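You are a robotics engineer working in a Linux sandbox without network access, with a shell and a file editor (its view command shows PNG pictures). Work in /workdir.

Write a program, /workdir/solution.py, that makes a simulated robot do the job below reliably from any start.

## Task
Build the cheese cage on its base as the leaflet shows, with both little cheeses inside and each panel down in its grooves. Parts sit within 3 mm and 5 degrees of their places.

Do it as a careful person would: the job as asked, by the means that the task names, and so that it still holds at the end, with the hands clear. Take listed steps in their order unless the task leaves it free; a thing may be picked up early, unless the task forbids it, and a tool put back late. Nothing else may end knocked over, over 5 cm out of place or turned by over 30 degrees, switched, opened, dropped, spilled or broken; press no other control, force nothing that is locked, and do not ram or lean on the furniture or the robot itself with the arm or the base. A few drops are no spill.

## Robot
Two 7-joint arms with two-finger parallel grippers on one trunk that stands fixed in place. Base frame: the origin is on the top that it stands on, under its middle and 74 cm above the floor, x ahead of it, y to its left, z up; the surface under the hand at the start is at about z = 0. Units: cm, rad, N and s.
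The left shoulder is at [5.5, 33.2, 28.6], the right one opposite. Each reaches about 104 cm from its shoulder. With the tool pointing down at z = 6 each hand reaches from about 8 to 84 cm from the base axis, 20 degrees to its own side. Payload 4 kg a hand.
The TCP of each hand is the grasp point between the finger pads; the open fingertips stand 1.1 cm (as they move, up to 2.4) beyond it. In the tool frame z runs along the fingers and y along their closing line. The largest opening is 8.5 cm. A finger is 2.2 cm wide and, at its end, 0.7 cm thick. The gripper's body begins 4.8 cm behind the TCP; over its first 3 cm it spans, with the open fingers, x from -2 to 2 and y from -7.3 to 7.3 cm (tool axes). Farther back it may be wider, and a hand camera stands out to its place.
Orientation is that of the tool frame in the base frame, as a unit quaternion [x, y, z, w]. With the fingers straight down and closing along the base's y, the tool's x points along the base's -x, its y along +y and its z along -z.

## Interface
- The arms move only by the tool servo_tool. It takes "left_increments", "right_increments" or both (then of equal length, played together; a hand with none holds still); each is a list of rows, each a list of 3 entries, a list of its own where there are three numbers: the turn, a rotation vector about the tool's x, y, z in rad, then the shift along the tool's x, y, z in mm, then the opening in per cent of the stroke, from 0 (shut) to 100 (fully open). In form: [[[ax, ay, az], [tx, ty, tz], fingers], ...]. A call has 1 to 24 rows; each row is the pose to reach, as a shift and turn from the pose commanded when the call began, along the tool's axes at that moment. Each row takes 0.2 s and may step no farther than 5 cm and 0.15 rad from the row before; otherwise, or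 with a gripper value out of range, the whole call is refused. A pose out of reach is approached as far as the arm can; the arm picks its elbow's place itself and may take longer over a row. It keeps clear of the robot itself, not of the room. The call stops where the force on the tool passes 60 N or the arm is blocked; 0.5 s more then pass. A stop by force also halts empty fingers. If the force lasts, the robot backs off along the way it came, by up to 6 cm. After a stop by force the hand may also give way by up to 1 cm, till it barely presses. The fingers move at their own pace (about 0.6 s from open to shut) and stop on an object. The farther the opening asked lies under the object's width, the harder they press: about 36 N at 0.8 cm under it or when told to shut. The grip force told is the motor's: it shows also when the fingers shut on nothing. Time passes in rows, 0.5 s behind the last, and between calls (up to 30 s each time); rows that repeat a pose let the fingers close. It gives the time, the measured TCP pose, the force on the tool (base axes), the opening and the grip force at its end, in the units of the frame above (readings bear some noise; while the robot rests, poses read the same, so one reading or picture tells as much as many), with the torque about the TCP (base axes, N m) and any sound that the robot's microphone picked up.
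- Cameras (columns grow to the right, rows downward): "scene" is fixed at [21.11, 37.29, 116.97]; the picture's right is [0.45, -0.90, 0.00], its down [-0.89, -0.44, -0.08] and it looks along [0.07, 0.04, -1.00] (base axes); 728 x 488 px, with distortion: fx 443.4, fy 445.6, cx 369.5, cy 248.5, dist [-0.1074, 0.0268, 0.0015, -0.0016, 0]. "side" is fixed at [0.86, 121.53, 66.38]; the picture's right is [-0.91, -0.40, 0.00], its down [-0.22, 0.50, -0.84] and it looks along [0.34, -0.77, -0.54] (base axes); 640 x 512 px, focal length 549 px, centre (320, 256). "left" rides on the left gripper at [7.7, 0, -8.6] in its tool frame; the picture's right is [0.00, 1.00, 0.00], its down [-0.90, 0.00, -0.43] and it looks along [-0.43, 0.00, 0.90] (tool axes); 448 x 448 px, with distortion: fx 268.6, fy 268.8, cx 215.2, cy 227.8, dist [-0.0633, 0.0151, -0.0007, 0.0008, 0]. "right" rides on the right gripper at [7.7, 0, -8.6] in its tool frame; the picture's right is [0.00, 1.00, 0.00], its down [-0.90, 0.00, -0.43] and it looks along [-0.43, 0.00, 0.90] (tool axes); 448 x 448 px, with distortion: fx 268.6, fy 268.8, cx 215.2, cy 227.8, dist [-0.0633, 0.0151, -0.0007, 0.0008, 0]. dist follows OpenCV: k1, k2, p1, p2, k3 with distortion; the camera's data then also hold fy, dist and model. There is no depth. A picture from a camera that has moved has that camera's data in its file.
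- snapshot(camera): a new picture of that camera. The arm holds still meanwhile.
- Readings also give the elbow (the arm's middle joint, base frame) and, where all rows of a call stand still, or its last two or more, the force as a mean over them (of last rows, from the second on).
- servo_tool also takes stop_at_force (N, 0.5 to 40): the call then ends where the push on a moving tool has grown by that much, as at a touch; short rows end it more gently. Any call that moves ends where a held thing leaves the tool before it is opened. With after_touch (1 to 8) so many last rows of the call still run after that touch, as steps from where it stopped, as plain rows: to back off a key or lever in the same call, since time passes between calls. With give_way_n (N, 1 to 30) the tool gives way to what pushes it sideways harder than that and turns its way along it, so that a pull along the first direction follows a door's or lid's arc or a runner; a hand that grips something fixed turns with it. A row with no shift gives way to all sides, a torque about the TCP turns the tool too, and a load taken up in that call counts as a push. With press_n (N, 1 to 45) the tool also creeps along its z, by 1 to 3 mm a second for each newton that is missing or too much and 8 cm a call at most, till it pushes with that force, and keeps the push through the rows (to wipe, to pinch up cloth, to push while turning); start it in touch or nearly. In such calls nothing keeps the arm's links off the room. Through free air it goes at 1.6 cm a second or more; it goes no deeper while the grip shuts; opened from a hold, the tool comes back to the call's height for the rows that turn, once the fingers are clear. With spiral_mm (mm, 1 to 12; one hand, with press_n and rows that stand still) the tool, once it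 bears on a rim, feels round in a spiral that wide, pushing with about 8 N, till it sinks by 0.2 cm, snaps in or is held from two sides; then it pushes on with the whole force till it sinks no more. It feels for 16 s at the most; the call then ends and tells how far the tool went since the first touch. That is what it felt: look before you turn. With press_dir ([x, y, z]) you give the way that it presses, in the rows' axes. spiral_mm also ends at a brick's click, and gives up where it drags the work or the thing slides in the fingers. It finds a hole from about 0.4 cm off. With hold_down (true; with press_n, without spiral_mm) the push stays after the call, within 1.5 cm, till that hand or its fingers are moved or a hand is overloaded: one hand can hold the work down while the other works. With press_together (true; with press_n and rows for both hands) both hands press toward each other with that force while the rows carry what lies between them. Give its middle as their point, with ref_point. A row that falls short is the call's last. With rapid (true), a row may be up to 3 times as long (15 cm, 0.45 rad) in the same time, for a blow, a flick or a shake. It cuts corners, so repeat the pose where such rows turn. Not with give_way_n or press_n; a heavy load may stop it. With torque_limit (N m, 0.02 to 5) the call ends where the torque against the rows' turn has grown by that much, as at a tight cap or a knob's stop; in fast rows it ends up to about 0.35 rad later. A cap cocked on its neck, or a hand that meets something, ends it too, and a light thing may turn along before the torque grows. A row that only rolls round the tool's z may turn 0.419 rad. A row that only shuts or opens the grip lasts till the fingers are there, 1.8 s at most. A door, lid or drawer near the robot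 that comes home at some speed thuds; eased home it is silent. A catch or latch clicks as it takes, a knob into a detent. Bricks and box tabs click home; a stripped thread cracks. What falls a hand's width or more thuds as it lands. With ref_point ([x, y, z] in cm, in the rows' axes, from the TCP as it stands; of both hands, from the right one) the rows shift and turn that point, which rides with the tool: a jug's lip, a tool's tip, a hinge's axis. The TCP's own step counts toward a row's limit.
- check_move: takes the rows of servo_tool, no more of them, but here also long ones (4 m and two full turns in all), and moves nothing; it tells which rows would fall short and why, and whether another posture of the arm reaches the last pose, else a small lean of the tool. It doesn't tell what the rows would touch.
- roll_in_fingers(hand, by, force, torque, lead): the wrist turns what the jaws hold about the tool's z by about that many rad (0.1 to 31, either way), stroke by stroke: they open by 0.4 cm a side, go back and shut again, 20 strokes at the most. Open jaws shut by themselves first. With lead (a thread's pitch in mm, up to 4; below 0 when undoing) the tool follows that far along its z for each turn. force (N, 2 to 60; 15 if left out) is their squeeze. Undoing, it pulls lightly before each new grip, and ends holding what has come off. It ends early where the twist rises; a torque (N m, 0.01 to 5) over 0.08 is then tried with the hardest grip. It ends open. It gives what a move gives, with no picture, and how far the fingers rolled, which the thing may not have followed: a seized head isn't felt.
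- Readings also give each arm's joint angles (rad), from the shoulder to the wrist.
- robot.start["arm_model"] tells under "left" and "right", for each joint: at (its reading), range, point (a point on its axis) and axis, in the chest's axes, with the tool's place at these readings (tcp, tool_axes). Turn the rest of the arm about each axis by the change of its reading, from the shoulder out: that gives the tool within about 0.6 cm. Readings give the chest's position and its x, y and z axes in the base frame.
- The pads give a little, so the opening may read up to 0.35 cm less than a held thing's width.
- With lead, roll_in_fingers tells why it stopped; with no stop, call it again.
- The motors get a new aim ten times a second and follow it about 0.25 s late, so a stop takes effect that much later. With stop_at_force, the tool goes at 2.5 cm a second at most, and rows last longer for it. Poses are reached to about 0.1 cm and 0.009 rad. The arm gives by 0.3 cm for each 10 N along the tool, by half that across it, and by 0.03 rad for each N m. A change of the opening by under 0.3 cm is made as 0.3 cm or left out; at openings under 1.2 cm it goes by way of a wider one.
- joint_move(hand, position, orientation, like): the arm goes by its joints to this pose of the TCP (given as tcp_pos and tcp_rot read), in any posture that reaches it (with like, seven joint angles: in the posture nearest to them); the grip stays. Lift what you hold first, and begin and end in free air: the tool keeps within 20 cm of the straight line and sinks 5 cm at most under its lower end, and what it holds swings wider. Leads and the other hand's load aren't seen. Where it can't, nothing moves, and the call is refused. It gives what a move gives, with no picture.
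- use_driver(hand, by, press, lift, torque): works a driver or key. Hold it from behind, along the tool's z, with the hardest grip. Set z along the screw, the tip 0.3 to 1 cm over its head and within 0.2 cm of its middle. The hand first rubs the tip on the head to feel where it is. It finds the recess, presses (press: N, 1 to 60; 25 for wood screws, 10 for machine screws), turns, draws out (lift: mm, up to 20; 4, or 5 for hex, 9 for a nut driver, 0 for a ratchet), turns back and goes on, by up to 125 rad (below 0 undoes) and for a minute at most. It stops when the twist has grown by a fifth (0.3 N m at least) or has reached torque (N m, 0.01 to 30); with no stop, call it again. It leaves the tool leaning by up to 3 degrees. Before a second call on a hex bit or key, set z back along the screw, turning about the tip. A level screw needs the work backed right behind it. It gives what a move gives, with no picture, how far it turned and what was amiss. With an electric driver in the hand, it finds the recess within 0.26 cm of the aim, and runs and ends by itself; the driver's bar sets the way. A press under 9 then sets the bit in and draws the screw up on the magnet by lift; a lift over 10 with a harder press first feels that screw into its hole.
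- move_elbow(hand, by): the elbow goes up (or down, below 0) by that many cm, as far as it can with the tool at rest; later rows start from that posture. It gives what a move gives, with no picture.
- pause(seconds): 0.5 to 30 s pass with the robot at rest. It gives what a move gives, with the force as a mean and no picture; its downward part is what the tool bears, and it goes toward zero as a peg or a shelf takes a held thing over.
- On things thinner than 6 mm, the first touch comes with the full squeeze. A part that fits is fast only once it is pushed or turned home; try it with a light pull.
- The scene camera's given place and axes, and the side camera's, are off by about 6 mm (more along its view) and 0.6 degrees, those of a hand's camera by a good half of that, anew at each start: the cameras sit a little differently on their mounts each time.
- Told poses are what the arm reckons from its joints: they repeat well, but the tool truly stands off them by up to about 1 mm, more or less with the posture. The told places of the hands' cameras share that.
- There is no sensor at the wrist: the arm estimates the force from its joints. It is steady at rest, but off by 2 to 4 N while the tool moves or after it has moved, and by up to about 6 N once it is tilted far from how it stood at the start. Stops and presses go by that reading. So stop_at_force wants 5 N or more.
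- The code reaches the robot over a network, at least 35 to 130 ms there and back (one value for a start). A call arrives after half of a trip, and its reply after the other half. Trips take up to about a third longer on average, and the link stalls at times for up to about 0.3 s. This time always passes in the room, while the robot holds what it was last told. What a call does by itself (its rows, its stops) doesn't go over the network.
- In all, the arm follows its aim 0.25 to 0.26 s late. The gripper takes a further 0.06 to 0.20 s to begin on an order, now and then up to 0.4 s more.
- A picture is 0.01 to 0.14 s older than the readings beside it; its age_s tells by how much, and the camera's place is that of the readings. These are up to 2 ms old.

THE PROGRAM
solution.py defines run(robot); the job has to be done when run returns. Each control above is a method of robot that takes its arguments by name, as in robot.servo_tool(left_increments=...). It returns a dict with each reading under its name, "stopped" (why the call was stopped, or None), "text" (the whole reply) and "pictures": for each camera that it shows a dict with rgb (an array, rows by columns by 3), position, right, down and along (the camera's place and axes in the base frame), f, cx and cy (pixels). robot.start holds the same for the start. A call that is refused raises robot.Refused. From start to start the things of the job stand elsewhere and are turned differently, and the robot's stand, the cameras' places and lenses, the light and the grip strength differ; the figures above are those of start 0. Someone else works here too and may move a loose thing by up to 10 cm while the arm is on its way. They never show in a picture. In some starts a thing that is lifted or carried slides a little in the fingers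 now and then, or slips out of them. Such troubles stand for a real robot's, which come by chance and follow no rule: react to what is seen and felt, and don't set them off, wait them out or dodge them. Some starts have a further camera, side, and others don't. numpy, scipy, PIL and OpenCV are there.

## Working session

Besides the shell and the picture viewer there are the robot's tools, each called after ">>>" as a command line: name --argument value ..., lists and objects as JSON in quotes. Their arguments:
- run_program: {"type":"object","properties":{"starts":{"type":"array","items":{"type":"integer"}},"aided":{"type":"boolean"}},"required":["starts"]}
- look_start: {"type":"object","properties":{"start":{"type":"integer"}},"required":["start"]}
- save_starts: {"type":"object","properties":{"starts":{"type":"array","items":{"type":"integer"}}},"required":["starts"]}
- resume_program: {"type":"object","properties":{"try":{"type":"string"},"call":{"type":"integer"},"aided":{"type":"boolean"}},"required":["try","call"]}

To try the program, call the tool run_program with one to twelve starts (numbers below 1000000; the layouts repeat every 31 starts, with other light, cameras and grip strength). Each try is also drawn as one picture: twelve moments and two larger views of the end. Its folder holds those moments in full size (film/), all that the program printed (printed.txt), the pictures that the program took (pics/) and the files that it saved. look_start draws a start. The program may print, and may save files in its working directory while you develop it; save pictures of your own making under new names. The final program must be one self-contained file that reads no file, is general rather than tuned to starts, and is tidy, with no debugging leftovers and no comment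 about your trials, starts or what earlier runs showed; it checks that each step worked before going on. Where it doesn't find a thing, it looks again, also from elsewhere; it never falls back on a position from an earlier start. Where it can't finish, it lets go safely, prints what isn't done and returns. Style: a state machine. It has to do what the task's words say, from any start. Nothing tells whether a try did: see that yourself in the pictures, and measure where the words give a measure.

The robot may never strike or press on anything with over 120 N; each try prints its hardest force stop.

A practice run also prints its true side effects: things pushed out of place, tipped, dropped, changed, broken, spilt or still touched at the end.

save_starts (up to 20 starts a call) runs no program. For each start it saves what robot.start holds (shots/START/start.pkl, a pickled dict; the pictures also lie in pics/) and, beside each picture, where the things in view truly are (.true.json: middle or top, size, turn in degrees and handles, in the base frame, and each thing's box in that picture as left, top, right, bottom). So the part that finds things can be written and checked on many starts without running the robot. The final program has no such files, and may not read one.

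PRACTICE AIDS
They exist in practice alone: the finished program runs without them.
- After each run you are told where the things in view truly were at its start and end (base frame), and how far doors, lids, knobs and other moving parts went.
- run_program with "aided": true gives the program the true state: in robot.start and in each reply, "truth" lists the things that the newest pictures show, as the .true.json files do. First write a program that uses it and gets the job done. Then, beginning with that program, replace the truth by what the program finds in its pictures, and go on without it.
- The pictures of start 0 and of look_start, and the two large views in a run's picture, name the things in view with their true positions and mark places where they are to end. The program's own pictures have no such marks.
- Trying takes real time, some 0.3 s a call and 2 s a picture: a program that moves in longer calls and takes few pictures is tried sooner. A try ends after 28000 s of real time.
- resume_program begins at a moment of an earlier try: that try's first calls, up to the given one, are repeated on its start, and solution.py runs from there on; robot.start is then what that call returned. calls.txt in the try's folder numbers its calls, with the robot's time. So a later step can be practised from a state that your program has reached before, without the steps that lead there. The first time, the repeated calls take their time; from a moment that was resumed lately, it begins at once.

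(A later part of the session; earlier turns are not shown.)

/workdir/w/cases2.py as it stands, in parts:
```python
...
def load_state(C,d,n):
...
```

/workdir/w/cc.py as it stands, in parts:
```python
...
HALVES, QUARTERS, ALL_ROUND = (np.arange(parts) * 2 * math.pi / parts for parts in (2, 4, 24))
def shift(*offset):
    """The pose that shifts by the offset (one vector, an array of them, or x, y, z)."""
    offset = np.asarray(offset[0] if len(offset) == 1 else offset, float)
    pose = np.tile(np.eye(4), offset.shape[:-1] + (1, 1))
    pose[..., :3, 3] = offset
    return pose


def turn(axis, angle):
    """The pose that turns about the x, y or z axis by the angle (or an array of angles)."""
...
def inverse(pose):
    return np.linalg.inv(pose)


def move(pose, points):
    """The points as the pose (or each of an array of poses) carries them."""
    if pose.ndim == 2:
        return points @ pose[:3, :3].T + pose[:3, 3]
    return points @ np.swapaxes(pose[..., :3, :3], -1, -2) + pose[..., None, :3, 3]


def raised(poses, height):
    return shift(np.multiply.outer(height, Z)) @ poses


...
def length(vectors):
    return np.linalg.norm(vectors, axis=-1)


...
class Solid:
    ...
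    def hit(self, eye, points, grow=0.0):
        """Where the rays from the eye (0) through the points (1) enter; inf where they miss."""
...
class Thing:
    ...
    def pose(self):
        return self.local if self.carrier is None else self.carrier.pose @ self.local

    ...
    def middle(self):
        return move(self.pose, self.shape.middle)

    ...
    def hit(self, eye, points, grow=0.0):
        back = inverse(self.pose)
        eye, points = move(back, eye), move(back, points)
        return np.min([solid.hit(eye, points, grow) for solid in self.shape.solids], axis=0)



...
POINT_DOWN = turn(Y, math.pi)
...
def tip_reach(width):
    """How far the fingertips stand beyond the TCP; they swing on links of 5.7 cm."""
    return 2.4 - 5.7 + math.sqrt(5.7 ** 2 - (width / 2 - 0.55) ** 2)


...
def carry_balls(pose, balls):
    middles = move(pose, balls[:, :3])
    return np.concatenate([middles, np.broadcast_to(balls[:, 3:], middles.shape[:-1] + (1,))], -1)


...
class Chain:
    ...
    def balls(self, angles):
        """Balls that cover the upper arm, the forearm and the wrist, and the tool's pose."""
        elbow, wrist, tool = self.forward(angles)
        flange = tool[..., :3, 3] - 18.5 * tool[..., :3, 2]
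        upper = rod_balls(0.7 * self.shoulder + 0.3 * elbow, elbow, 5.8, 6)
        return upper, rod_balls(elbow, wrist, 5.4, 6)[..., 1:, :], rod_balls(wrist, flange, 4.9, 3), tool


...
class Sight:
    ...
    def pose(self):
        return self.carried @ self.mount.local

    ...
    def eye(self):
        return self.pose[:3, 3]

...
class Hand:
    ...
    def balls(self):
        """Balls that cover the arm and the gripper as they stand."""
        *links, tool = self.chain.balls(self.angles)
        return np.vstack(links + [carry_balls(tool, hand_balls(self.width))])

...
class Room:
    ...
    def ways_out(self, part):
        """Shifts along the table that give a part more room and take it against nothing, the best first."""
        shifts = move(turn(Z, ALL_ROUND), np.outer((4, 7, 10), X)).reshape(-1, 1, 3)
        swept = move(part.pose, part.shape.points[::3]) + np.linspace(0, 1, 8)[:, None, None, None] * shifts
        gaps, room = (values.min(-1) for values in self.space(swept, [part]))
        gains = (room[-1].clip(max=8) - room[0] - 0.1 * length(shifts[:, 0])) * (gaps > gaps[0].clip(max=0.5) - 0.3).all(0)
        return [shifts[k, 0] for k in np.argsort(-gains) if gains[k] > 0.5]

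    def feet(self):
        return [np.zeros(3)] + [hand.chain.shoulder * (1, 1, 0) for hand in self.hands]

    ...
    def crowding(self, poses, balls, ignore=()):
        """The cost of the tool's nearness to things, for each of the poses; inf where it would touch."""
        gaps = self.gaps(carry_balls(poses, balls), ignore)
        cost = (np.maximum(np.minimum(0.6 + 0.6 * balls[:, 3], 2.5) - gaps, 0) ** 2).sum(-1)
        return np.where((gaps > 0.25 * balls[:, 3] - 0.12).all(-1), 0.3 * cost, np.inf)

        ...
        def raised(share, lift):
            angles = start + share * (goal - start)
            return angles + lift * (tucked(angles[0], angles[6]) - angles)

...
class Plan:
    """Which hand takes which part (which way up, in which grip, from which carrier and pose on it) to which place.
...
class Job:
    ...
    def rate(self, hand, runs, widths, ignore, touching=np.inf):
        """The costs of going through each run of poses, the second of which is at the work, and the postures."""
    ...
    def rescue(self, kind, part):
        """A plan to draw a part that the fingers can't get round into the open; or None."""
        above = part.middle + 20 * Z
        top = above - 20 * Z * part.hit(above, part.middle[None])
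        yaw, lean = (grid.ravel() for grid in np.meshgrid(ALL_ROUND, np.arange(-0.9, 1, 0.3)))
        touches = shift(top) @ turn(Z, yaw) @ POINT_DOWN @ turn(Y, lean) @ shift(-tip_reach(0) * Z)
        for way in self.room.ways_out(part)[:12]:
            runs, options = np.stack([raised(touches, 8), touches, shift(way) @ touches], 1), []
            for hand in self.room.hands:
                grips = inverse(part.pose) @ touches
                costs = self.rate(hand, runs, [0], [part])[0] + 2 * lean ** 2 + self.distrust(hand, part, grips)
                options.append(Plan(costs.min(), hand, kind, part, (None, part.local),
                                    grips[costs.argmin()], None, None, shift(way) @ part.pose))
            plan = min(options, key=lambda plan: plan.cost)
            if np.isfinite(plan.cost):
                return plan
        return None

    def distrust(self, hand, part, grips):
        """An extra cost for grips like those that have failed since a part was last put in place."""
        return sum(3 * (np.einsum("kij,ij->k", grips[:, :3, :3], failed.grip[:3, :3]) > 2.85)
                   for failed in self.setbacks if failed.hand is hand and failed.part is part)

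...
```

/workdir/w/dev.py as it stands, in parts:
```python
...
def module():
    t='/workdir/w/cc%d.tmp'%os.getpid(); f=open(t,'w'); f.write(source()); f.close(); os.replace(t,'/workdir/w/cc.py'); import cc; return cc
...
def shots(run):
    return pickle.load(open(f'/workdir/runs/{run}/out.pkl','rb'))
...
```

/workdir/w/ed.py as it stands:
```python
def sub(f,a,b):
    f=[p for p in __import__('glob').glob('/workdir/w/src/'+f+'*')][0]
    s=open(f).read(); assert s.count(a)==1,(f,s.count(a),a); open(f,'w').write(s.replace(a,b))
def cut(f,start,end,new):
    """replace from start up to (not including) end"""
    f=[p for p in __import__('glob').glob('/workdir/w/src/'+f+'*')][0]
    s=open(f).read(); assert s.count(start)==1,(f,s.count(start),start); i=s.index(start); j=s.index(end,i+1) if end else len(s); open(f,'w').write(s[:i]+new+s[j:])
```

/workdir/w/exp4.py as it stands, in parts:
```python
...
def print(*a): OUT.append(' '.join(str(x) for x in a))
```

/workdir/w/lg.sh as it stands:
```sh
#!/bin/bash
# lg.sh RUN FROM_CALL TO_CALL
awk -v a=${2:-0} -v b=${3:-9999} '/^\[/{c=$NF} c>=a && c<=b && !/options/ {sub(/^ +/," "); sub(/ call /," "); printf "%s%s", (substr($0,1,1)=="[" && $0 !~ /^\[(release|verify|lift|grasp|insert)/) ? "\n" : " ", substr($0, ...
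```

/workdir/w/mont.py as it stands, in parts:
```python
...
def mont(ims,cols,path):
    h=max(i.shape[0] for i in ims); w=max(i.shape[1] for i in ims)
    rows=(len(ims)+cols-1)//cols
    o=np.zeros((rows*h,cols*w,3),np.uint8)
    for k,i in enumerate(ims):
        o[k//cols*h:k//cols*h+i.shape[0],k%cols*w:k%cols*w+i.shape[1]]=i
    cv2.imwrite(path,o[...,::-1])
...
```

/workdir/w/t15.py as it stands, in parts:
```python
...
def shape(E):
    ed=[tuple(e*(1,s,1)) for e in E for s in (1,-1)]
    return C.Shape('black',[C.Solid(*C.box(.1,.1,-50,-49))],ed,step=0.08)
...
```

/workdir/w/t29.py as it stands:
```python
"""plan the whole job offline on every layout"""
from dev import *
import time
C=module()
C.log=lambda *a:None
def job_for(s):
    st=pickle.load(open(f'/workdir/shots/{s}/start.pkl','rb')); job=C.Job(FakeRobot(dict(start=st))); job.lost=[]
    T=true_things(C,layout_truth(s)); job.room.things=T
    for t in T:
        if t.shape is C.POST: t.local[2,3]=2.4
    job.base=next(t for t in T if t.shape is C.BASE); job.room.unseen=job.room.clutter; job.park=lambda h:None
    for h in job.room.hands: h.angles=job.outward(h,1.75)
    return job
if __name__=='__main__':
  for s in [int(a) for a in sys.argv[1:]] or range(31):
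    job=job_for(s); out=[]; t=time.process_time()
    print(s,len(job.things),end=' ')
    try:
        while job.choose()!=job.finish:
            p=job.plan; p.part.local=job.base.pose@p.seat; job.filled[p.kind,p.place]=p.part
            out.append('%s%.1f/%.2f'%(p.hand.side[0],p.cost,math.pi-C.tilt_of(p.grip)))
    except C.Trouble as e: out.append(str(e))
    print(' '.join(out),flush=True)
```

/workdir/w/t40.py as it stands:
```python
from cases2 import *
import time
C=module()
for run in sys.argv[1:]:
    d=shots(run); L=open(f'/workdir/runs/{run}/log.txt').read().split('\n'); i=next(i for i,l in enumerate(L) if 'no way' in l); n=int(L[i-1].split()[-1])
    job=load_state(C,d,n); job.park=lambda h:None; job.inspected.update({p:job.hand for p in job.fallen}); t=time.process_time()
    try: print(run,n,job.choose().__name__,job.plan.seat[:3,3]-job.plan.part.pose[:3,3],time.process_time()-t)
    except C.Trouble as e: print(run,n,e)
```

View /workdir/w/a.png

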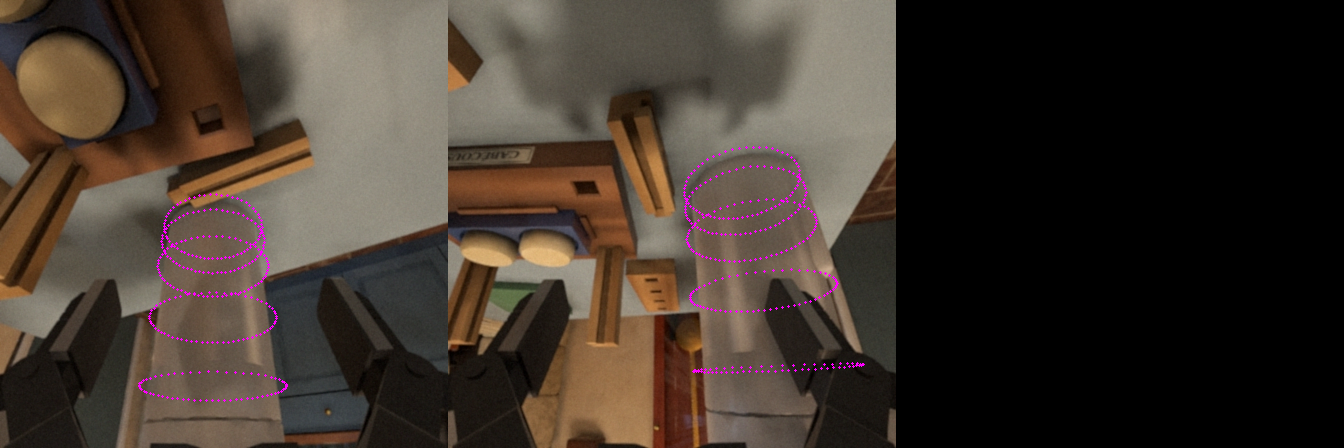

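```bash
cd /workdir/w; cat > e.py <<'E'
from ed import *
sub('60','''        gaps = self.gaps(carry_balls(poses, balls), ignore)
        cost =''','''        placed = carry_balls(poses, balls)
        gaps = np.min([self.gaps(placed, ignore)]
                      + [length(placed[..., :2] - foot[:2]) - balls[:, 3] - 6.4 for foot in self.feet()], axis=0)
        cost =''')
cut('70','''        above = part.middle + 20 * Z''','''            plan = min(options''','''        axis = part.shape.size * np.eye(3)[part.shape.size.argmax()]
        spots = move(part.pose, part.shape.middle + np.outer((0, 0.25, -0.25), axis))
        tops = np.array([spot + 20 * Z * (1 - part.hit(spot + 20 * Z, spot[None])) for spot in spots])
        spot, yaw, lean = (grid.ravel() for grid in np.meshgrid(range(3), ALL_ROUND, np.arange(-0.9, 1, 0.3)))
        touches = shift(tops[spot]) @ turn(Z, yaw) @ POINT_DOWN @ turn(Y, lean) @ shift(-tip_reach(0) * Z)
        grips = inverse(part.pose) @ touches
        for way in self.room.ways_out(part)[:12]:
            runs, options = np.stack([raised(touches, 8), touches, shift(way) @ touches], 1), []
            for hand in self.room.hands:
                costs = self.rate(hand, runs, [0], [part])[0] + self.distrust(hand, part, grips)
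                costs += 2 * lean ** 2 + (spot > 0)
                options.append(Plan(costs.min(), hand, kind, part, (None, part.local),
                                    grips[costs.argmin()], None, None, shift(way) @ part.pose))
''')
E
python3 e.py; python3 t40.py 030_start204 030_start205; (python3 t37.py post 1 14 > o1.txt &) ; python3 t37.py block 2 14; python3 t37.py cheese 3 8; sleep 20; cat o1.txt
```

```text
  plan left draining block [29.85 43.48  0.91] -16 t0 cost 0.19 lean 0.30 DETOUR DRAG
030_start204 128 drag [2.59 9.66 0.  ] 1.380246429
030_start205 461 there is no way to put a post in place
16 [30. 83.  1.] gap 6.0 DETOUR left 0.1 cpu 1
27 [46. 43.  1.] gap 6.0 DETOUR left 0.1 cpu 1
7 [24.  5.  1.] gap 0.2 DETOUR right 0.1 cpu 1
25 [35.  4.  1.] gap 3.0 DETOUR right 0.2 cpu 1
10 [14.  2.  1.] gap 0.9 DRAG left 0.2 cpu 1
23 [23. -7.  1.] gap 0.7 DETOUR right 0.1 cpu 1
22 [12. -2.  1.] gap 2.3 DRAG left 0.2 cpu 1
15 [25. 78.  1.] gap 2.6 DETOUR left 0.1 cpu 1
14 [17. -5.  1.] gap 1.6 DETOUR right 0.3 cpu 1
20 [ 20. -10.   1.] gap 4.6 DETOUR left 0.1 cpu 1
18 [38. 47.  1.] gap 2.1 DETOUR left 0.1 cpu 1
12 [19. 80.  1.] gap 9.9 DETOUR left 0.1 cpu 1
29 [15. 42.  1.] gap 2.1 DRAG left 1.0 cpu 1
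26 [40. 55.  1.] gap 1.6 DETOUR left 0.1 cpu 1
27 [ 28. -14.   2.] gap 12.5 direct left 3.0 cpu 1
20 [ 53. -34.   2.] gap 8.6 direct left 1.9 cpu 1
3 [13. 23.  2.] gap 3.7 direct left 4.1 cpu 1
17 [67.  6.  2.] gap 1.8 direct left 1.7 cpu 1
18 [47. 14.  2.] gap 13.4 direct left 1.3 cpu 1
30 [ 87. -20.   2.] gap 12.5 direct right 1.8 cpu 1
12 [28. 67.  2.] gap 2.3 direct left 2.4 cpu 2
28 [22. 23.  2.] gap 5.1 direct left 1.4 cpu 2
26 [23. 61.  1.] gap 2.2 DETOUR left 0.8 cpu 5
28 [22. 82.  1.] gap 3.6 direct left 3.8 cpu 1
7 [37. -6.  1.] gap 0.8 DRAG left 0.2 cpu 2
1 [11. -7.  1.] gap 5.3 direct right 4.1 cpu 0
3 [ 3. 64.  1.] gap 0.7 DRAG left 0.1 cpu 2
29 [35. 47.  1.] gap 0.1 DETOUR left 0.8 cpu 4
11 [35. -2.  1.] gap 3.0 direct left 4.0 cpu 0
17 [ 13. -14.   1.] gap 4.9 direct left 5.1 cpu 1
23 [ 27. -29.   1.] gap 6.1 direct right 5.2 cpu 0
21 [17. 61.  1.] gap 0.9 direct left 3.8 cpu 0
16 [31. 66.  1.] gap 6.2 direct left 4.2 cpu 1
30 [ 28. -33.   1.] gap 10.8 direct right 4.5 cpu 0
20 [ 46. -26.   1.] gap 7.3 direct right 5.0 cpu 0
24 [38. 56.  1.] gap 1.3 DETOUR left 0.8 cpu 5
```

```bash
cd /workdir/w; sed -i 's/balls\[:, 3\] - 6.4 for foot/balls[:, 3] - 5.9 for foot/' src/60_hand.py; python3 t40.py 030_start205; python3 t29.py > o_new.txt; awk '{print NF}' o_new.txt | sort | uniq -c; grep "no way" o_new.txt; python3 mk.py "DROPS={211:{4:2,6:(0.5,0.1)},212:{1:(0.6,0.1),5:4},213:{2:(0.7,0.1),7:1},214:{1:(0.8,0.2),4:(0.3,0.1)},215:{3:(0.5,0.2),5:(0.8,0.1)},216:{1:3,6:3},217:{2:4,4:(0.9,0.1)},218:{1:(0.9,0.3),7:(0.6,0.2)}}"
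```

```text
  plan right post [11.86 30.96  1.32] 19 t90 cost 14.55 lean 1.08 DETOUR DRAG
030_start205 461 drag [-2.59 -9.66  0.  ] 2.960977659
     31 14
```

>>> run_program --starts '[211,212,213,214,215,216,217,218]' --aided true

```text
start 211: the program ran to its end; ended at 1082 s after 570 calls; force stops 0; side effects: none; picture: runs/034_start211/film.png
truly, at the start (base frame, cm): cheese cage base middle [43.5, -10.5, 1.6], turned -79.0 degrees; grooved post middle [11.2, -15.9, 6.6], turned 10.0 degrees; grooved post middle [17.1, -14.9, 6.6], turned 10.0 degrees; grooved post middle [23.0, -13.9, 6.6], turned 10.0 degrees; grooved post middle [28.9, -12.9, 6.6], turned 10.0 degrees; draining block middle [17.1, -4.1, 0.9], turned 1.0 degrees; little cheese middle [63.3, 3.6, 1.1], turned -151.0 degrees; little cheese middle [93.4, -17.5, 1.5], turned 172.0 degrees; long gauze panel middle [71.7, -19.0, 5.6], turned 72.0 degrees; long gauze panel middle [67.5, -17.6, 5.6], turned 72.0 degrees; short gauze panel middle [63.3, -16.3, 5.6], turned 72.0 degrees; short gauze panel middle [59.1, -15.0, 5.6], turned 72.0 degrees; cage roof middle [19.8, 15.2, 2.7], turned 29.0 degrees; panel holder middle [65.4, -17.0, 1.1], turned 72.0 degrees; leaflet middle [56.8, 29.1, 13.3], turned 10.0 degrees; post holder middle [20.0, -14.4, 1.2], turned 10.0 degrees
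truly, at the end (base frame, cm): cheese cage base middle [43.5, -10.5, 1.6], turned -79.0 degrees; grooved post middle [50.3, -16.7, 6.8], turned 101.0 degrees; grooved post middle [47.3, -2.1, 6.8], turned -169.0 degrees; grooved post middle [36.6, -4.2, 6.8], turned -79.0 degrees; grooved post middle [39.5, -18.9, 6.8], turned 11.0 degrees; draining block middle [43.5, -10.3, 3.5], turned -79.0 degrees; little cheese middle [44.1, -13.2, 4.9], turned 175.0 degrees; little cheese middle [42.9, -7.6, 4.9], turned 78.0 degrees; long gauze panel middle [48.8, -9.4, 7.6], turned 101.0 degrees; long gauze panel middle [38.1, -11.5, 7.6], turned 101.0 degrees; short gauze panel middle [42.0, -3.1, 7.6], turned -168.0 degrees; short gauze panel middle [44.9, -17.7, 7.6], turned 11.0 degrees; cage roof middle [43.5, -10.5, 14.2], turned -78.0 degrees; leaflet middle [15.0, 58.1, 13.3], turned 180.0 degrees
placed 12 misses 0 cpu 111 | !! call 146 servo_tool the held thing left the tool (injected) | ?? call 147 grooved post [29.0, -12.8, 6.6] 10.0 0 err [5.94 1.08 0.06] | lift: the post has left the fingers | DROPPED post | !! call 237 joint_move the held thing left the tool (injected) | carry: the left arm the held thing left the tool (injected) | DROPPED post | ?? call 244 grooved post [22.8, -23.4, 1.3] -83.0 90 err [-0.23 -9.52 -5.24] | The cheese cage is built.

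start 212: the program ran to its end; ended at 1138 s after 587 calls; force stops 0; side effects: none; picture: runs/034_start212/film.png
truly, at the start (base frame, cm): cheese cage base middle [33.6, 38.2, 1.6], turned -173.0 degrees; grooved post middle [14.6, 72.1, 6.6], turned -89.0 degrees; grooved post middle [14.6, 66.1, 6.6], turned -89.0 degrees; grooved post middle [14.7, 60.1, 6.6], turned -89.0 degrees; grooved post middle [14.8, 54.1, 6.6], turned -89.0 degrees; draining block middle [29.7, 61.8, 0.9], turned -63.0 degrees; little cheese middle [24.0, 3.7, 1.6], turned -149.0 degrees; little cheese middle [44.0, 1.9, 1.1], turned -51.0 degrees; long gauze panel middle [23.5, 11.5, 5.6], turned 3.0 degrees; long gauze panel middle [23.3, 15.8, 5.6], turned 3.0 degrees; short gauze panel middle [23.0, 20.2, 5.6], turned 3.0 degrees; short gauze panel middle [22.8, 24.6, 5.6], turned 3.0 degrees; cage roof middle [51.6, 65.9, 2.7], turned -37.0 degrees; small beech board middle [28.4, 0.4, 0.4], turned -90.0 degrees; oak stave middle [31.3, -19.3, 5.2], turned -90.0 degrees; post holder middle [14.7, 63.1, 1.2], turned -89.0 degrees
truly, at the end (base frame, cm): cheese cage base middle [33.6, 38.2, 1.6], turned -173.0 degrees; grooved post middle [27.0, 31.8, 6.8], turned 7.0 degrees; grooved post middle [41.8, 33.8, 6.8], turned 98.0 degrees; grooved post middle [40.3, 44.7, 6.8], turned -173.0 degrees; grooved post middle [25.5, 42.7, 6.8], turned -82.0 degrees; little cheese middle [36.5, 38.6, 4.9], turned -72.0 degrees; little cheese middle [30.8, 37.9, 4.9], turned 2.0 degrees; long gauze panel middle [32.9, 43.6, 7.6], turned 8.0 degrees; long gauze panel middle [34.4, 32.8, 7.6], turned 8.0 degrees; short gauze panel middle [41.0, 39.3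, 7.6], turned 97.0 degrees; short gauze panel middle [26.3, 37.2, 7.6], turned -82.0 degrees; cage roof middle [33.7, 38.2, 14.2], turned 8.0 degrees; post holder middle [14.7, 63.1, 1.2], turned -89.0 degrees
placed 12 misses 1 cpu 146 | !! call 55 joint_move the held thing left the tool (injected) | carry: the left arm the held thing left the tool (injected) | DROPPED draining block | ?? call 109 draining block [32.2, 55.5, 0.9] -173.0 0 err [-0.56  2.34 -0.07] | !! call 228 servo_tool the held thing left the tool (injected) | ?? call 229 grooved post [8.1, 74.4, 2.9] -118.0 104 err [-6.57  8.31 -3.64] | lift: the post has left the fingers | DROPPED post | The cheese cage is built.

start 213: the program ran to its end; ended at 1192 s after 650 calls; force stops 0; side effects: none; picture: runs/034_start213/film.png
truly, at the start (base frame, cm): cheese cage base middle [25.7, 30.6, 1.6], turned -19.0 degrees; grooved post middle [15.1, 64.2, 6.6], turned -67.0 degrees; grooved post middle [17.4, 58.7, 6.6], turned -67.0 degrees; grooved post middle [19.7, 53.2, 6.6], turned -67.0 degrees; grooved post middle [22.1, 47.6, 6.6], turned -67.0 degrees; draining block middle [38.1, 54.0, 0.9], turned -76.0 degrees; little cheese middle [11.9, -9.0, 1.1], turned 113.0 degrees; little cheese middle [33.2, -16.7, 1.9], turned 0.0 degrees; long gauze panel middle [24.4, 2.0, 5.6], turned -3.0 degrees; long gauze panel middle [24.7, 6.4, 5.6], turned -3.0 degrees; short gauze panel middle [25.0, 10.8, 5.6], turned -3.0 degrees; short gauze panel middle [25.2, 15.2, 5.6], turned -3.0 degrees; cage roof middle [61.8, 57.9, 2.7], turned -14.0 degrees; panel holder middle [24.8, 8.6, 1.1], turned -3.0 degrees; small beech board middle [32.1, -12.9, 0.4], turned -100.0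 degrees; leaflet middle [59.6, 16.0, 13.3], turned -76.0 degrees
truly, at the end (base frame, cm): cheese cage base middle [25.7, 30.6, 1.6], turned -19.0 degrees; grooved post middle [31.0, 23.1, 6.8], turned 72.0 degrees; grooved post middle [34.5, 33.4, 6.8], turned 161.0 degrees; grooved post middle [20.4, 38.2, 6.8], turned -109.0 degrees; grooved post middle [16.8, 27.9, 6.8], turned -19.0 degrees; draining block middle [25.8, 30.6, 3.5], turned 161.0 degrees; little cheese middle [28.4, 29.8, 4.9], turned -174.0 degrees; little cheese middle [23.0, 31.6, 4.9], turned -4.0 degrees; long gauze panel middle [27.4, 35.8, 7.6], turned -19.0 degrees; long gauze panel middle [23.9, 25.4, 7.6], turned -19.0 degrees; short gauze panel middle [18.7, 33.0, 7.6], turned 71.0 degrees; short gauze panel middle [32.7, 28.3, 7.6], turned 71.0 degrees; cage roof middle [25.7, 30.6, 14.2], turned -19.0 degrees
placed 12 misses 2 cpu 128 | !! call 91 joint_move the held thing left the tool (injected) | carry: the left arm the held thing left the tool (injected) | DROPPED cheese | ?? call 98 little cheese [28.4, 18.2, 2.3] -161.0 129 err [-4.82 35.05  1.25] | !! call 291 servo_tool the held thing left the tool (injected) | lift: the post has left the fingers | DROPPED post | !! call 571 servo_tool stopped in row 6 (left hand): the held thing left the tool; the comman | lift: the roof has left the fingers | DROPPED roof | The cheese

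start 214: the program ran to its end; ended at 1036 s after 577 calls; force stops 0; side effects: none; picture: runs/034_start214/film.png
truly, at the start (base frame, cm): cheese cage base middle [20.0, 61.3, 1.6], turned -12.0 degrees; grooved post middle [1.8, 95.5, 6.6], turned -64.0 degrees; grooved post middle [4.4, 90.1, 6.6], turned -64.0 degrees; grooved post middle [7.1, 84.7, 6.6], turned -64.0 degrees; grooved post middle [9.8, 79.3, 6.6], turned -64.0 degrees; draining block middle [21.8, 78.8, 0.9], turned -91.0 degrees; little cheese middle [24.9, 22.0, 1.1], turned 78.0 degrees; little cheese middle [8.4, 10.1, 1.1], turned -96.0 degrees; long gauze panel middle [22.1, 32.0, 5.6], turned 8.0 degrees; long gauze panel middle [21.5, 36.4, 5.6], turned 8.0 degrees; short gauze panel middle [21.0, 40.7, 5.6], turned 8.0 degrees; short gauze panel middle [20.4, 45.1, 5.6], turned 8.0 degrees; cage roof middle [43.8, 84.1, 2.7], turned -105.0 degrees; leaflet middle [52.8, 43.7, 13.3], turned -101.0 degrees; leaflet middle [54.9, -4.0, 13.3], turned -90.0 degrees; oak stave middle [21.3, 0.7, 5.2], turned -90.0 degrees
truly, at the end (base frame, cm): cheese cage base middle [20.0, 61.3, 1.6], turned -12.0 degrees; grooved post middle [26.2, 54.5, 6.8], turned 78.0 degrees; grooved post middle [28.5, 65.2, 6.8], turned 168.0 degrees; grooved post middle [13.9, 68.2, 6.8], turned -102.0 degrees; grooved post middle [11.6, 57.5, 6.8], turned -12.0 degrees; draining block middle [20.0, 61.4, 3.5], turned 168.0 degrees; little cheese middle [22.8, 60.8, 4.9], turned 66.0 degrees; long gauze panel middle [21.2, 66.7, 7.6], turned 168.0 degrees; long gauze panel middle [18.8, 56.0, 7.6], turned -12.0 degrees; short gauze panel middle [12.8, 62.9, 7.6], turned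 78.0 degrees; short gauze panel middle [27.3, 59.8, 7.6], turned 78.0 degrees; cage roof middle [20.1, 61.4, 14.2], turned -12.0 degrees
placed 12 misses 0 cpu 108 | ?? call 51 draining block [27.6, 77.7, 0.9] -89.0 0 err [ 5.77 -1.11  0.01] | !! call 71 joint_move the held thing left the tool (injected) | carry: the left arm the held thing left the tool (injected) | DROPPED draining block | ?? call 110 draining block [21.9, 66.2, 3.8] -176.0 6 err [-0.4   0.18 -2.  ] | !! call 196 servo_tool stopped in row 4 (left hand): the held thing left the tool; the comman | lift: the cheese has left the fingers | DROPPED cheese | The cheese cage is built.

start 215: the program ran to its end; ended at 1303 s after 685 calls; force stops 0; side effects: none; picture: runs/034_start215/film.png
truly, at the start (base frame, cm): cheese cage base middle [32.9, 30.5, 1.6], turned 177.0 degrees; grooved post middle [28.3, 64.3, 6.6], turned -91.0 degrees; grooved post middle [28.2, 58.3, 6.6], turned -91.0 degrees; grooved post middle [28.0, 52.3, 6.6], turned -91.0 degrees; grooved post middle [27.9, 46.3, 6.6], turned -91.0 degrees; draining block middle [16.3, 46.3, 0.9], turned -95.0 degrees; little cheese middle [15.6, -9.1, 1.6], turned -88.0 degrees; little cheese middle [15.3, 17.6, 1.1], turned -102.0 degrees; long gauze panel middle [31.9, 3.6, 5.6], turned -6.0 degrees; long gauze panel middle [32.4, 8.0, 5.6], turned -6.0 degrees; short gauze panel middle [32.9, 12.3, 5.6], turned -6.0 degrees; short gauze panel middle [33.4, 16.7, 5.6], turned -6.0 degrees; cage roof middle [45.7, 58.8, 2.7], turned -70.0 degrees; panel holder middle [32.6, 10.1, 1.1], turned -6.0 degrees; post holder middle [28.1, 55.3, 1.2], turned -91.0 degrees; small beech board middle [15.6, -1.1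, 0.4], turned -123.0 degrees
truly, at the end (base frame, cm): cheese cage base middle [32.9, 30.5, 1.6], turned 177.0 degrees; grooved post middle [25.2, 25.4, 6.8], turned -3.0 degrees; grooved post middle [40.7, 35.7, 6.8], turned 178.0 degrees; grooved post middle [40.1, 24.7, 6.8], turned 88.0 degrees; grooved post middle [25.7, 36.3, 6.8], turned -93.0 degrees; draining block middle [33.0, 30.5, 3.5], turned 177.0 degrees; little cheese middle [35.8, 30.3, 4.9], turned -54.0 degrees; little cheese middle [30.2, 30.7, 4.9], turned 91.0 degrees; long gauze panel middle [32.7, 25.1, 7.6], turned -3.0 degrees; long gauze panel middle [33.1, 36.0, 7.6], turned -2.0 degrees; short gauze panel middle [40.3, 30.2, 7.6], turned 87.0 degrees; short gauze panel middle [25.5, 30.9, 7.6], turned -92.0 degrees; cage roof middle [33.0, 30.5, 14.2], turned 177.0 degrees
placed 12 misses 8 cpu 138 | !! call 123 joint_move the held thing left the tool (injected) | carry: the left arm the held thing left the tool (injected) | DROPPED cheese | ?? call 130 little cheese [18.9, 16.7, 1.1] 106.0 0 err [-16.93 -13.63  -3.8 ] | !! call 218 joint_move the held thing left the tool (injected) | carry: the right arm the held thing left the tool (injected) | DROPPED post | ?? call 227 grooved post [26.6, 36.4, 3.9] -170.0 90 err [ -1.4  -15.84  -2.64] | The cheese cage is built.

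start 216: the program ran to its end; ended at 1044 s after 568 calls; force stops 0; side effects: none; picture: runs/034_start216/film.png
truly, at the start (base frame, cm): cheese cage base middle [43.1, -8.9, 1.6], turned -93.0 degrees; grooved post middle [12.0, -18.8, 6.6], turned 16.0 degrees; grooved post middle [17.8, -17.2, 6.6], turned 16.0 degrees; grooved post middle [23.5, -15.5, 6.6], turned 16.0 degrees; grooved post middle [29.3, -13.9, 6.6], turned 16.0 degrees; draining block middle [16.5, -2.9, 0.9], turned 2.0 degrees; little cheese middle [82.2, 3.5, 1.7], turned -54.0 degrees; little cheese middle [94.7, -15.7, 1.1], turned -112.0 degrees; long gauze panel middle [70.4, -7.8, 5.6], turned 93.0 degrees; long gauze panel middle [66.0, -8.1, 5.6], turned 93.0 degrees; short gauze panel middle [61.6, -8.3, 5.6], turned 93.0 degrees; short gauze panel middle [57.2, -8.5, 5.6], turned 93.0 degrees; cage roof middle [22.0, 14.5, 2.7], turned 27.0 degrees; leaflet middle [64.6, 20.9, 13.3], turned -3.0 degrees; panel holder middle [63.8, -8.2, 1.1], turned 93.0 degrees; post holder middle [20.6, -16.4, 1.2], turned 16.0 degrees
truly, at the end (base frame, cm): cheese cage base middle [43.1, -8.9, 1.6], turned -93.0 degrees; grooved post middle [48.2, -16.7, 6.8], turned 87.0 degrees; grooved post middle [49.0, -1.7, 6.8], turned 177.0 degrees; grooved post middle [37.3, -16.1, 6.8], turned -3.0 degrees; grooved post middle [38.1, -1.1, 6.8], turned -93.0 degrees; draining block middle [43.2, -9.0, 3.5], turned 87.0 degrees; little cheese middle [43.0, -11.8, 4.9], turned -133.0 degrees; long gauze panel middle [48.6, -9.2, 7.6], turned 87.0 degrees; long gauze panel middle [37.7, -8.7, 7.6], turned 87.0 degrees; short gauze panel middle [43.6, -1.5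, 7.6], turned -3.0 degrees; short gauze panel middle [42.7, -16.3, 7.6], turned -3.0 degrees; cage roof middle [43.1, -8.9, 14.2], turned 87.0 degrees; leaflet middle [15.0, 58.1, 13.3], turned 180.0 degrees
placed 12 misses 1 cpu 93 | !! call 53 servo_tool the held thing left the tool (injected) | lift: the draining block has left the fingers | DROPPED draining block | !! call 255 servo_tool the held thing left the tool (injected) | ?? call 256 grooved post [12.0, -18.8, 6.6] 12.0 0 err [-5.8  -1.52  0.06] | lift: the post has left the fingers | DROPPED post | The cheese cage is built.

start 217: the program ran to its end; ended at 927 s after 518 calls; force stops 0; side effects: none; picture: runs/034_start217/film.png
truly, at the start (base frame, cm): cheese cage base middle [27.0, 42.6, 1.6], turned -176.0 degrees; grooved post middle [18.4, 73.6, 6.6], turned -84.0 degrees; grooved post middle [19.0, 67.6, 6.6], turned -84.0 degrees; grooved post middle [19.7, 61.6, 6.6], turned -84.0 degrees; grooved post middle [20.3, 55.6, 6.6], turned -84.0 degrees; draining block middle [33.0, 74.7, 0.9], turned 108.0 degrees; little cheese middle [44.1, 19.7, 1.1], turned 76.0 degrees; little cheese middle [16.6, 2.1, 1.5], turned -36.0 degrees; long gauze panel middle [25.1, 13.0, 5.6], turned -15.0 degrees; long gauze panel middle [26.3, 17.3, 5.6], turned -15.0 degrees; short gauze panel middle [27.4, 21.5, 5.6], turned -15.0 degrees; short gauze panel middle [28.6, 25.8, 5.6], turned -15.0 degrees; cage roof middle [53.9, 68.3, 2.7], turned -104.0 degrees; post holder middle [19.3, 64.6, 1.2], turned -84.0 degrees; oak stave middle [31.3, -19.3, 5.2], turned -90.0 degrees; oak stave middle [26.5, -19.3, 5.2], turned -90.0 degrees
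truly, at the end (base frame, cm): cheese cage base middle [27.0, 42.6, 1.6], turned -176.0 degrees; grooved post middle [19.9, 36.6, 6.8], turned 5.0 degrees; grooved post middle [34.8, 37.6, 6.8], turned 94.0 degrees; grooved post middle [34.1, 48.5, 6.8], turned -176.0 degrees; grooved post middle [19.2, 47.5, 6.8], turned -87.0 degrees; draining block middle [27.1, 42.6, 3.5], turned 4.0 degrees; little cheese middle [29.8, 42.8, 4.9], turned 111.0 degrees; little cheese middle [24.4, 42.5, 4.9], turned -39.0 degrees; long gauze panel middle [26.6, 48.1, 7.6], turned 4.0 degrees; long gauze panel middle [27.4, 37.2, 7.6], turned 4.0 degrees; short gauze panel middle [19.5, 42.1, 7.6], turned 94.0 degrees; short gauze panel middle [34.5, 43.0, 7.6], turned 94.0 degrees; cage roof middle [27.0, 42.6, 14.2], turned -176.0 degrees
placed 12 misses 0 cpu 102 | !! call 88 servo_tool the held thing left the tool (injected) | lift: the cheese has left the fingers | DROPPED cheese | !! call 188 joint_move the held thing left the tool (injected) | carry: the left arm the held thing left the tool (injected) | DROPPED cheese | ?? call 194 little cheese [26.3, 38.5, 4.6] -6.0 34 err [-3.51 -4.29 -0.3 ] | The cheese cage is built.

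start 218: the program ran to its end; ended at 1049 s after 574 calls; force stops 0; side effects: none; picture: runs/034_start218/film.png
truly, at the start (base frame, cm): cheese cage base middle [43.7, -20.8, 1.6], turned 105.0 degrees; grooved post middle [7.6, -19.4, 6.6], turned 19.0 degrees; grooved post middle [13.2, -17.4, 6.6], turned 19.0 degrees; grooved post middle [18.9, -15.5, 6.6], turned 19.0 degrees; grooved post middle [24.6, -13.5, 6.6], turned 19.0 degrees; draining block middle [26.1, -3.3, 0.9], turned -171.0 degrees; little cheese middle [58.6, 2.3, 1.1], turned -99.0 degrees; little cheese middle [77.1, -31.2, 1.1], turned 145.0 degrees; long gauze panel middle [72.2, -12.7, 5.6], turned 88.0 degrees; long gauze panel middle [67.8, -12.5, 5.6], turned 88.0 degrees; short gauze panel middle [63.4, -12.4, 5.6], turned 88.0 degrees; short gauze panel middle [59.0, -12.2, 5.6], turned 88.0 degrees; cage roof middle [24.3, 18.0, 2.7], turned -6.0 degrees; leaflet middle [59.6, 22.5, 13.3], turned -5.0 degrees; panel holder middle [65.6, -12.5, 1.1], turned 88.0 degrees; post holder middle [16.1, -16.5, 1.2], turned 19.0 degrees
truly, at the end (base frame, cm): cheese cage base middle [43.7, -20.8, 1.6], turned 105.0 degrees; grooved post middle [47.0, -12.2, 6.8], turned -165.0 degrees; grooved post middle [50.9, -26.6, 6.8], turned 105.0 degrees; grooved post middle [36.4, -15.1, 6.8], turned -75.0 degrees; grooved post middle [40.3, -29.5, 6.8], turned 15.0 degrees; draining block middle [43.8, -20.9, 3.5], turned 105.0 degrees; little cheese middle [44.4, -23.6, 4.9], turned -145.0 degrees; little cheese middle [42.9, -18.1, 4.9], turned -157.0 degrees; long gauze panel middle [38.4, -22.2, 7.6], turned 105.0 degrees; long gauze panel middle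 [48.9, -19.4, 7.6], turned 105.0 degrees; short gauze panel middle [41.7, -13.6, 7.6], turned 15.0 degrees; short gauze panel middle [45.6, -28.0, 7.6], turned 15.0 degrees; cage roof middle [43.7, -20.8, 14.2], turned -75.0 degrees; leaflet middle [15.0, 58.1, 13.3], turned 180.0 degrees
placed 12 misses 1 cpu 119 | !! call 59 joint_move the held thing left the tool (injected) | carry: the right arm the held thing left the tool (injected) | DROPPED draining block | !! call 270 joint_move the held thing left the tool (injected) | carry: the right arm the held thing left the tool (injected) | DROPPED post | ?? call 277 grooved post [28.9, -23.8, 1.3] 23.0 90 err [-7.56 -8.77 -5.44] | The cheese cage is built.
```

```bash
cd /workdir/w; grep -n "missed at" ../runs/034_start215/log.txt | tr '\n' ';'; echo; n=$(grep -n "missed at" ../runs/034_start215/log.txt | head -1 | cut -d: -f1); sed -n "$((n-32)),$((n+60))p" ../runs/034_start215/log.txt | grep -v "options\|best\|viewpoint" | cut -c1-130
```

```text
246:  missed at 2.41;257:  missed at 2.43;264:  missed at 2.49;271:  missed at 2.47;278:  missed at 2.40;285:  missed at 2.53;292:  missed at 2.53;299:  missed at 2.50;
[inspect] post call 299
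  near hunt 1.01
  lies [ 33.1  -11.99   1.24] -111 t90
[choose] post call 311
  plan left post [ 33.1  -11.99   1.24] -111 t90 cost 4.65 lean 0.90  
[gauge] post call 314
  gauged (0.90 483)
[choose] post call 316
  plan left post [ 33.1  -11.99   1.24] -111 t90 cost 3.89 lean 0.90  
[approach] post call 317
  sight (0.95 108)
  at [ 33.09 -12.06   1.24] -111 t90 off 0.09
[grasp] post call 321
  sight (0.90 146)
  at [ 33.03 -12.04   1.24] -111 t90 off 0.06
  shut 2.60 [-3.1 -1.8  1.5] None
[lift] post call 326
  lifted 2.60 [-1.3 -2.7 -0.6] None
  held 2.60 0.87 [ 0.03  0.01 -0.01 -0.  ] slid 0.06
[carry] post call 329
[align] post call 332
  held 2.60 0.85 [ 0.03  0.02 -0.01 -0.  ] slid 0.02
  base (0.85 449) [-0.02  0.06  0.  ]
[engage] post call 334
[back_off] post call 335
  missed at 2.41
[align] post call 336
  held 2.60 0.86 [ 0.04  0.02 -0.01  0.  ] slid 0.01
  base (0.85 443) [-0.03 -0.   -0.  ]
[witness] post call 338
[engage] post call 341
  watch base (0.86 526) [ 0.04  0.04 -0.06]
  watch (0.88 200) [ 0.08 -0.   -0.1   0.  ] 0.15
[back_off] post call 343
  missed at 2.43
[align] post call 344
  base (0.88 441) [0.01 0.02 0.  ]
[engage] post call 346
  watch base (0.85 526) [ 0.04  0.02 -0.11]
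  watch (0.89 198) [-0.02 -0.01 -0.    0.  ] 0.02
[back_off] post call 348
  missed at 2.49
[align] post call 349
  base (0.88 442) [ 0.02  0.02 -0.  ]
[engage] post call 351
  watch base (0.86 526) [ 0.03  0.   -0.11]
  watch (0.89 201) [-0.04 -0.01 -0.02  0.  ] 0.04
[back_off] post call 353
  missed at 2.47
[align] post call 354
  base (0.91 448) [ 0.01 -0.01  0.  ]
[engage] post call 356
  watch base (0.86 527) [ 0.02  0.01 -0.1 ]
  watch (0.89 201) [ 0.01 -0.01  0.01  0.  ] 0.03
[back_off] post call 358
  missed at 2.40
[align] post call 359
  base (0.88 440) [-0.05 -0.02  0.  ]
[engage] post call 361
  watch base (0.87 527) [ 0.08  0.02 -0.11]
  watch (0.90 199) [ 0.02 -0.01  0.04 -0.  ] 0.06
[back_off] post call 363
  missed at 2.53
[align] post call 364
  base (0.82 445) [ 0.06 -0.01 -0.  ]
[engage] post call 366
  watch base (0.85 526) [ 0.01  0.03 -0.1 ]
  watch (0.88 200) [ 0.01 -0.01 -0.09  0.01] 0.11
[back_off] post call 368
  missed at 2.53
[align] post call 369
  base (0.87 441) [-0.02  0.    0.  ]
[engage] post call 371
  watch base (0.86 527) [ 0.03  0.03 -0.11]
  watch (0.89 199) [-0.02 -0.01  0.05 -0.  ] 0.09
[back_off] post call 373
  missed at 2.50
[put_back] post call 374
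[choose] post call 387
[inspect] post call 387
```

```bash
cd /workdir/w; ./lg.sh 034_start213 555 640 | cut -c1-420 | head -12
```

```text
[gauge] short panel 555  viewpoint 4.52  gauged (0.90 897)  best (0.86 55)  seated panel (0.86 55)
[choose] short panel 557  plan left roof [61.92 58.35  2.65] 166 t0 cost 0.42 lean 0.30  
[approach] roof 557  sight (0.90 255)  at [61.82 57.9   2.65] 166 t0 off 0.47 [grasp] roof 561  sight (0.98 181)  at [61.81 57.88  2.65] 166 t0 off 0.05  shut 2.55 [-1.8  0.2  0.9] None [lift] roof 569  !! 571 servo_tool stopped in row 6 (left hand): the held thing left the tool; the comman  lifted 0.00 [-1.5  0.7  0.2] stopped in row 6 (left hand): the held thing left the tool; the commanded pose is now the measured
[recover] roof 572 DROPPED roof
[survey] roof 575  still base 0.77 0.09  still post holder 0.98 0.11  still panel holder 0.97 0.09  find roof 0.79+0.83 [62.05 58.44  2.65] 167 t0
[choose] roof 608
[inspect] roof 608  viewpoint 2.27  viewpoint 2.56  viewpoint 2.73  best (0.87 564) (0.86 564) (0.23 597) (0.23 599)  near hunt 0.99  lies [62.13 57.87  2.71] 167 t0
[choose] roof 616  plan left roof [62.13 57.87  2.71] 167 t0 cost -0.14 lean 0.30  
[gauge] roof 617  viewpoint 3.01  gauged (0.82 892)  best (0.81 186)  seated draining block (0.81 186)  best (0.86 51)  seated cheese (0.86 51)  best (0.78 58)  seated cheese (0.78 58)  best (0.84 72) (0.89 58) (0.78 71) (0.77 58)  seated post (0.84 72)  best (0.88 71) (0.79 59) (0.78 59) (0.68 47)  seated post (0.88 71)  best (0.98 43) (0.79 43) (0.79 43) (0.60 43)  seated post (0.98 43)  best (0.86 70) (0.79 71) (0
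[choose] roof 619  plan left roof [62.13 57.87  2.71] 167 t0 cost -0.07 lean 0.30  
[approach] roof 620  far (0.75 187) (0.74 187)  sight (0.75 187)  at [62.1  57.93  2.71] 167 t0 off 0.09 [grasp] roof 623  far (0.64 180) (0.64 180)  sight (0.64 180)  at [62.14 57.98  2.71] 167 t0 off 0.06  shut 2.55 [-2.1 -0.6  0.2] None [lift] roof 628  lifted 2.55 [-0.4 -0.4 -2.2] None  held 2.55 0.99 [-0.01  0.06 -0.   -0.  ] slid 0.17
```

```bash
cd /workdir/w; cat > t41.py <<'E'
from cases2 import *
C=module(); d=shots('034_start215'); job=load_state(C,d,343); h=job.hand
print(h.pose.round(2),h.force,h.stopped,h.angles)
B=h.balls(); g=job.room.gaps(B); k=np.argsort(g)[:4]; print(g[k],B[k].round(1),job.room.clutter.gaps(B).min())
print([(t.name,t.middle.round(1)) for t in job.things])
S=[s for s in d['shots'] if 336<=s['n']<=346]
print([(s['n'],s['cam']) for s in S]); print([(t['name'],t['centre'],t['tilt']) for t in S[1]['truth']])
mont([s['pic']['rgb'] for s in S[:3]],3,'a.png')
E
python3 t41.py
```

```text
[[ 0.03  1.   -0.04 25.95]
 [ 0.63 -0.05 -0.78 37.74]
 [-0.78 -0.   -0.63 13.57]
 [ 0.    0.    0.    1.  ]] [ 0.7 -2.5  1.8] stopped in row 4 (left hand): the force on the tool changed by as much as was asked; the commanded pose now lies on the row's line, as far along as the tool got [-0.94  0.63  0.    2.16 -0.48  1.2  -0.2 ]
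[-1.78  1.67  5.    5.  ] [[26.5 50.8 13.8  3.2]
 [26.6 52.4 17.6  3.6]
 [10.1 39.2 38.7  5.8]
 [12.1 42.2 43.5  5.8]] 20.29688491821289
[('roof', array([45.9, 58.9,  2.6])), ('draining block', array([33. , 30.5,  3.5])), ('base', array([33. , 30.5,  1.3])), ('post holder', array([28.1, 55.2,  1.2])), ('post', array([28.3, 64.2,  6.5])), ('post', array([28.1, 58.2,  6.5])), ('post', array([28. , 52.2,  6.5])), ('panel holder', array([32.8, 10.1,  1.1])), ('panel', array([32.1,  3.5,  5.6])), ('panel', array([32.6,  7.9,  5.6])), ('panel', array([33.1, 12.3,  5.6])), ('panel', array([33.6, 16.6,  5.6])), ('cheese', array([35.8, 30.3,  4.9])), ('cheese', array([30.1, 30.9,  4.9])), ('post', array([25.9, 36.2,  9.2]))]
[(338, 'left'), (342, 'right'), (346, 'left')]
[('cheese cage base', [32.9, 30.5, 1.6], 0), ('grooved post', [28.3, 64.3, 6.6], 0), ('grooved post', [28.2, 58.3, 6.6], 0), ('grooved post', [28.0, 52.3, 6.5], 0), ('grooved post', [25.8, 36.3, 11.2], 0), ('draining block', [33.0, 30.5, 3.5], 0), ('little cheese', [35.8, 30.3, 4.9], 0), ('little cheese', [30.2, 30.7, 4.9], 0), ('long gauze panel', [31.9, 3.6, 5.6], 0), ('long gauze panel', [32.4, 8.0, 5.6], 0), ('short gauze panel', [32.9, 12.3, 5.6], 0), ('short gauze panel', [33.4, 16.7, 5.6], 0), ('cage roof', [45.7, 58.8, 2.7], 0), ('post holder', [28.1, 55.3, 1.2], 0), ('panel holder', [32.6, 10.1, 1.1], 0), ('leaflet', [63.1, 23.1, 13.3], 0)]
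```

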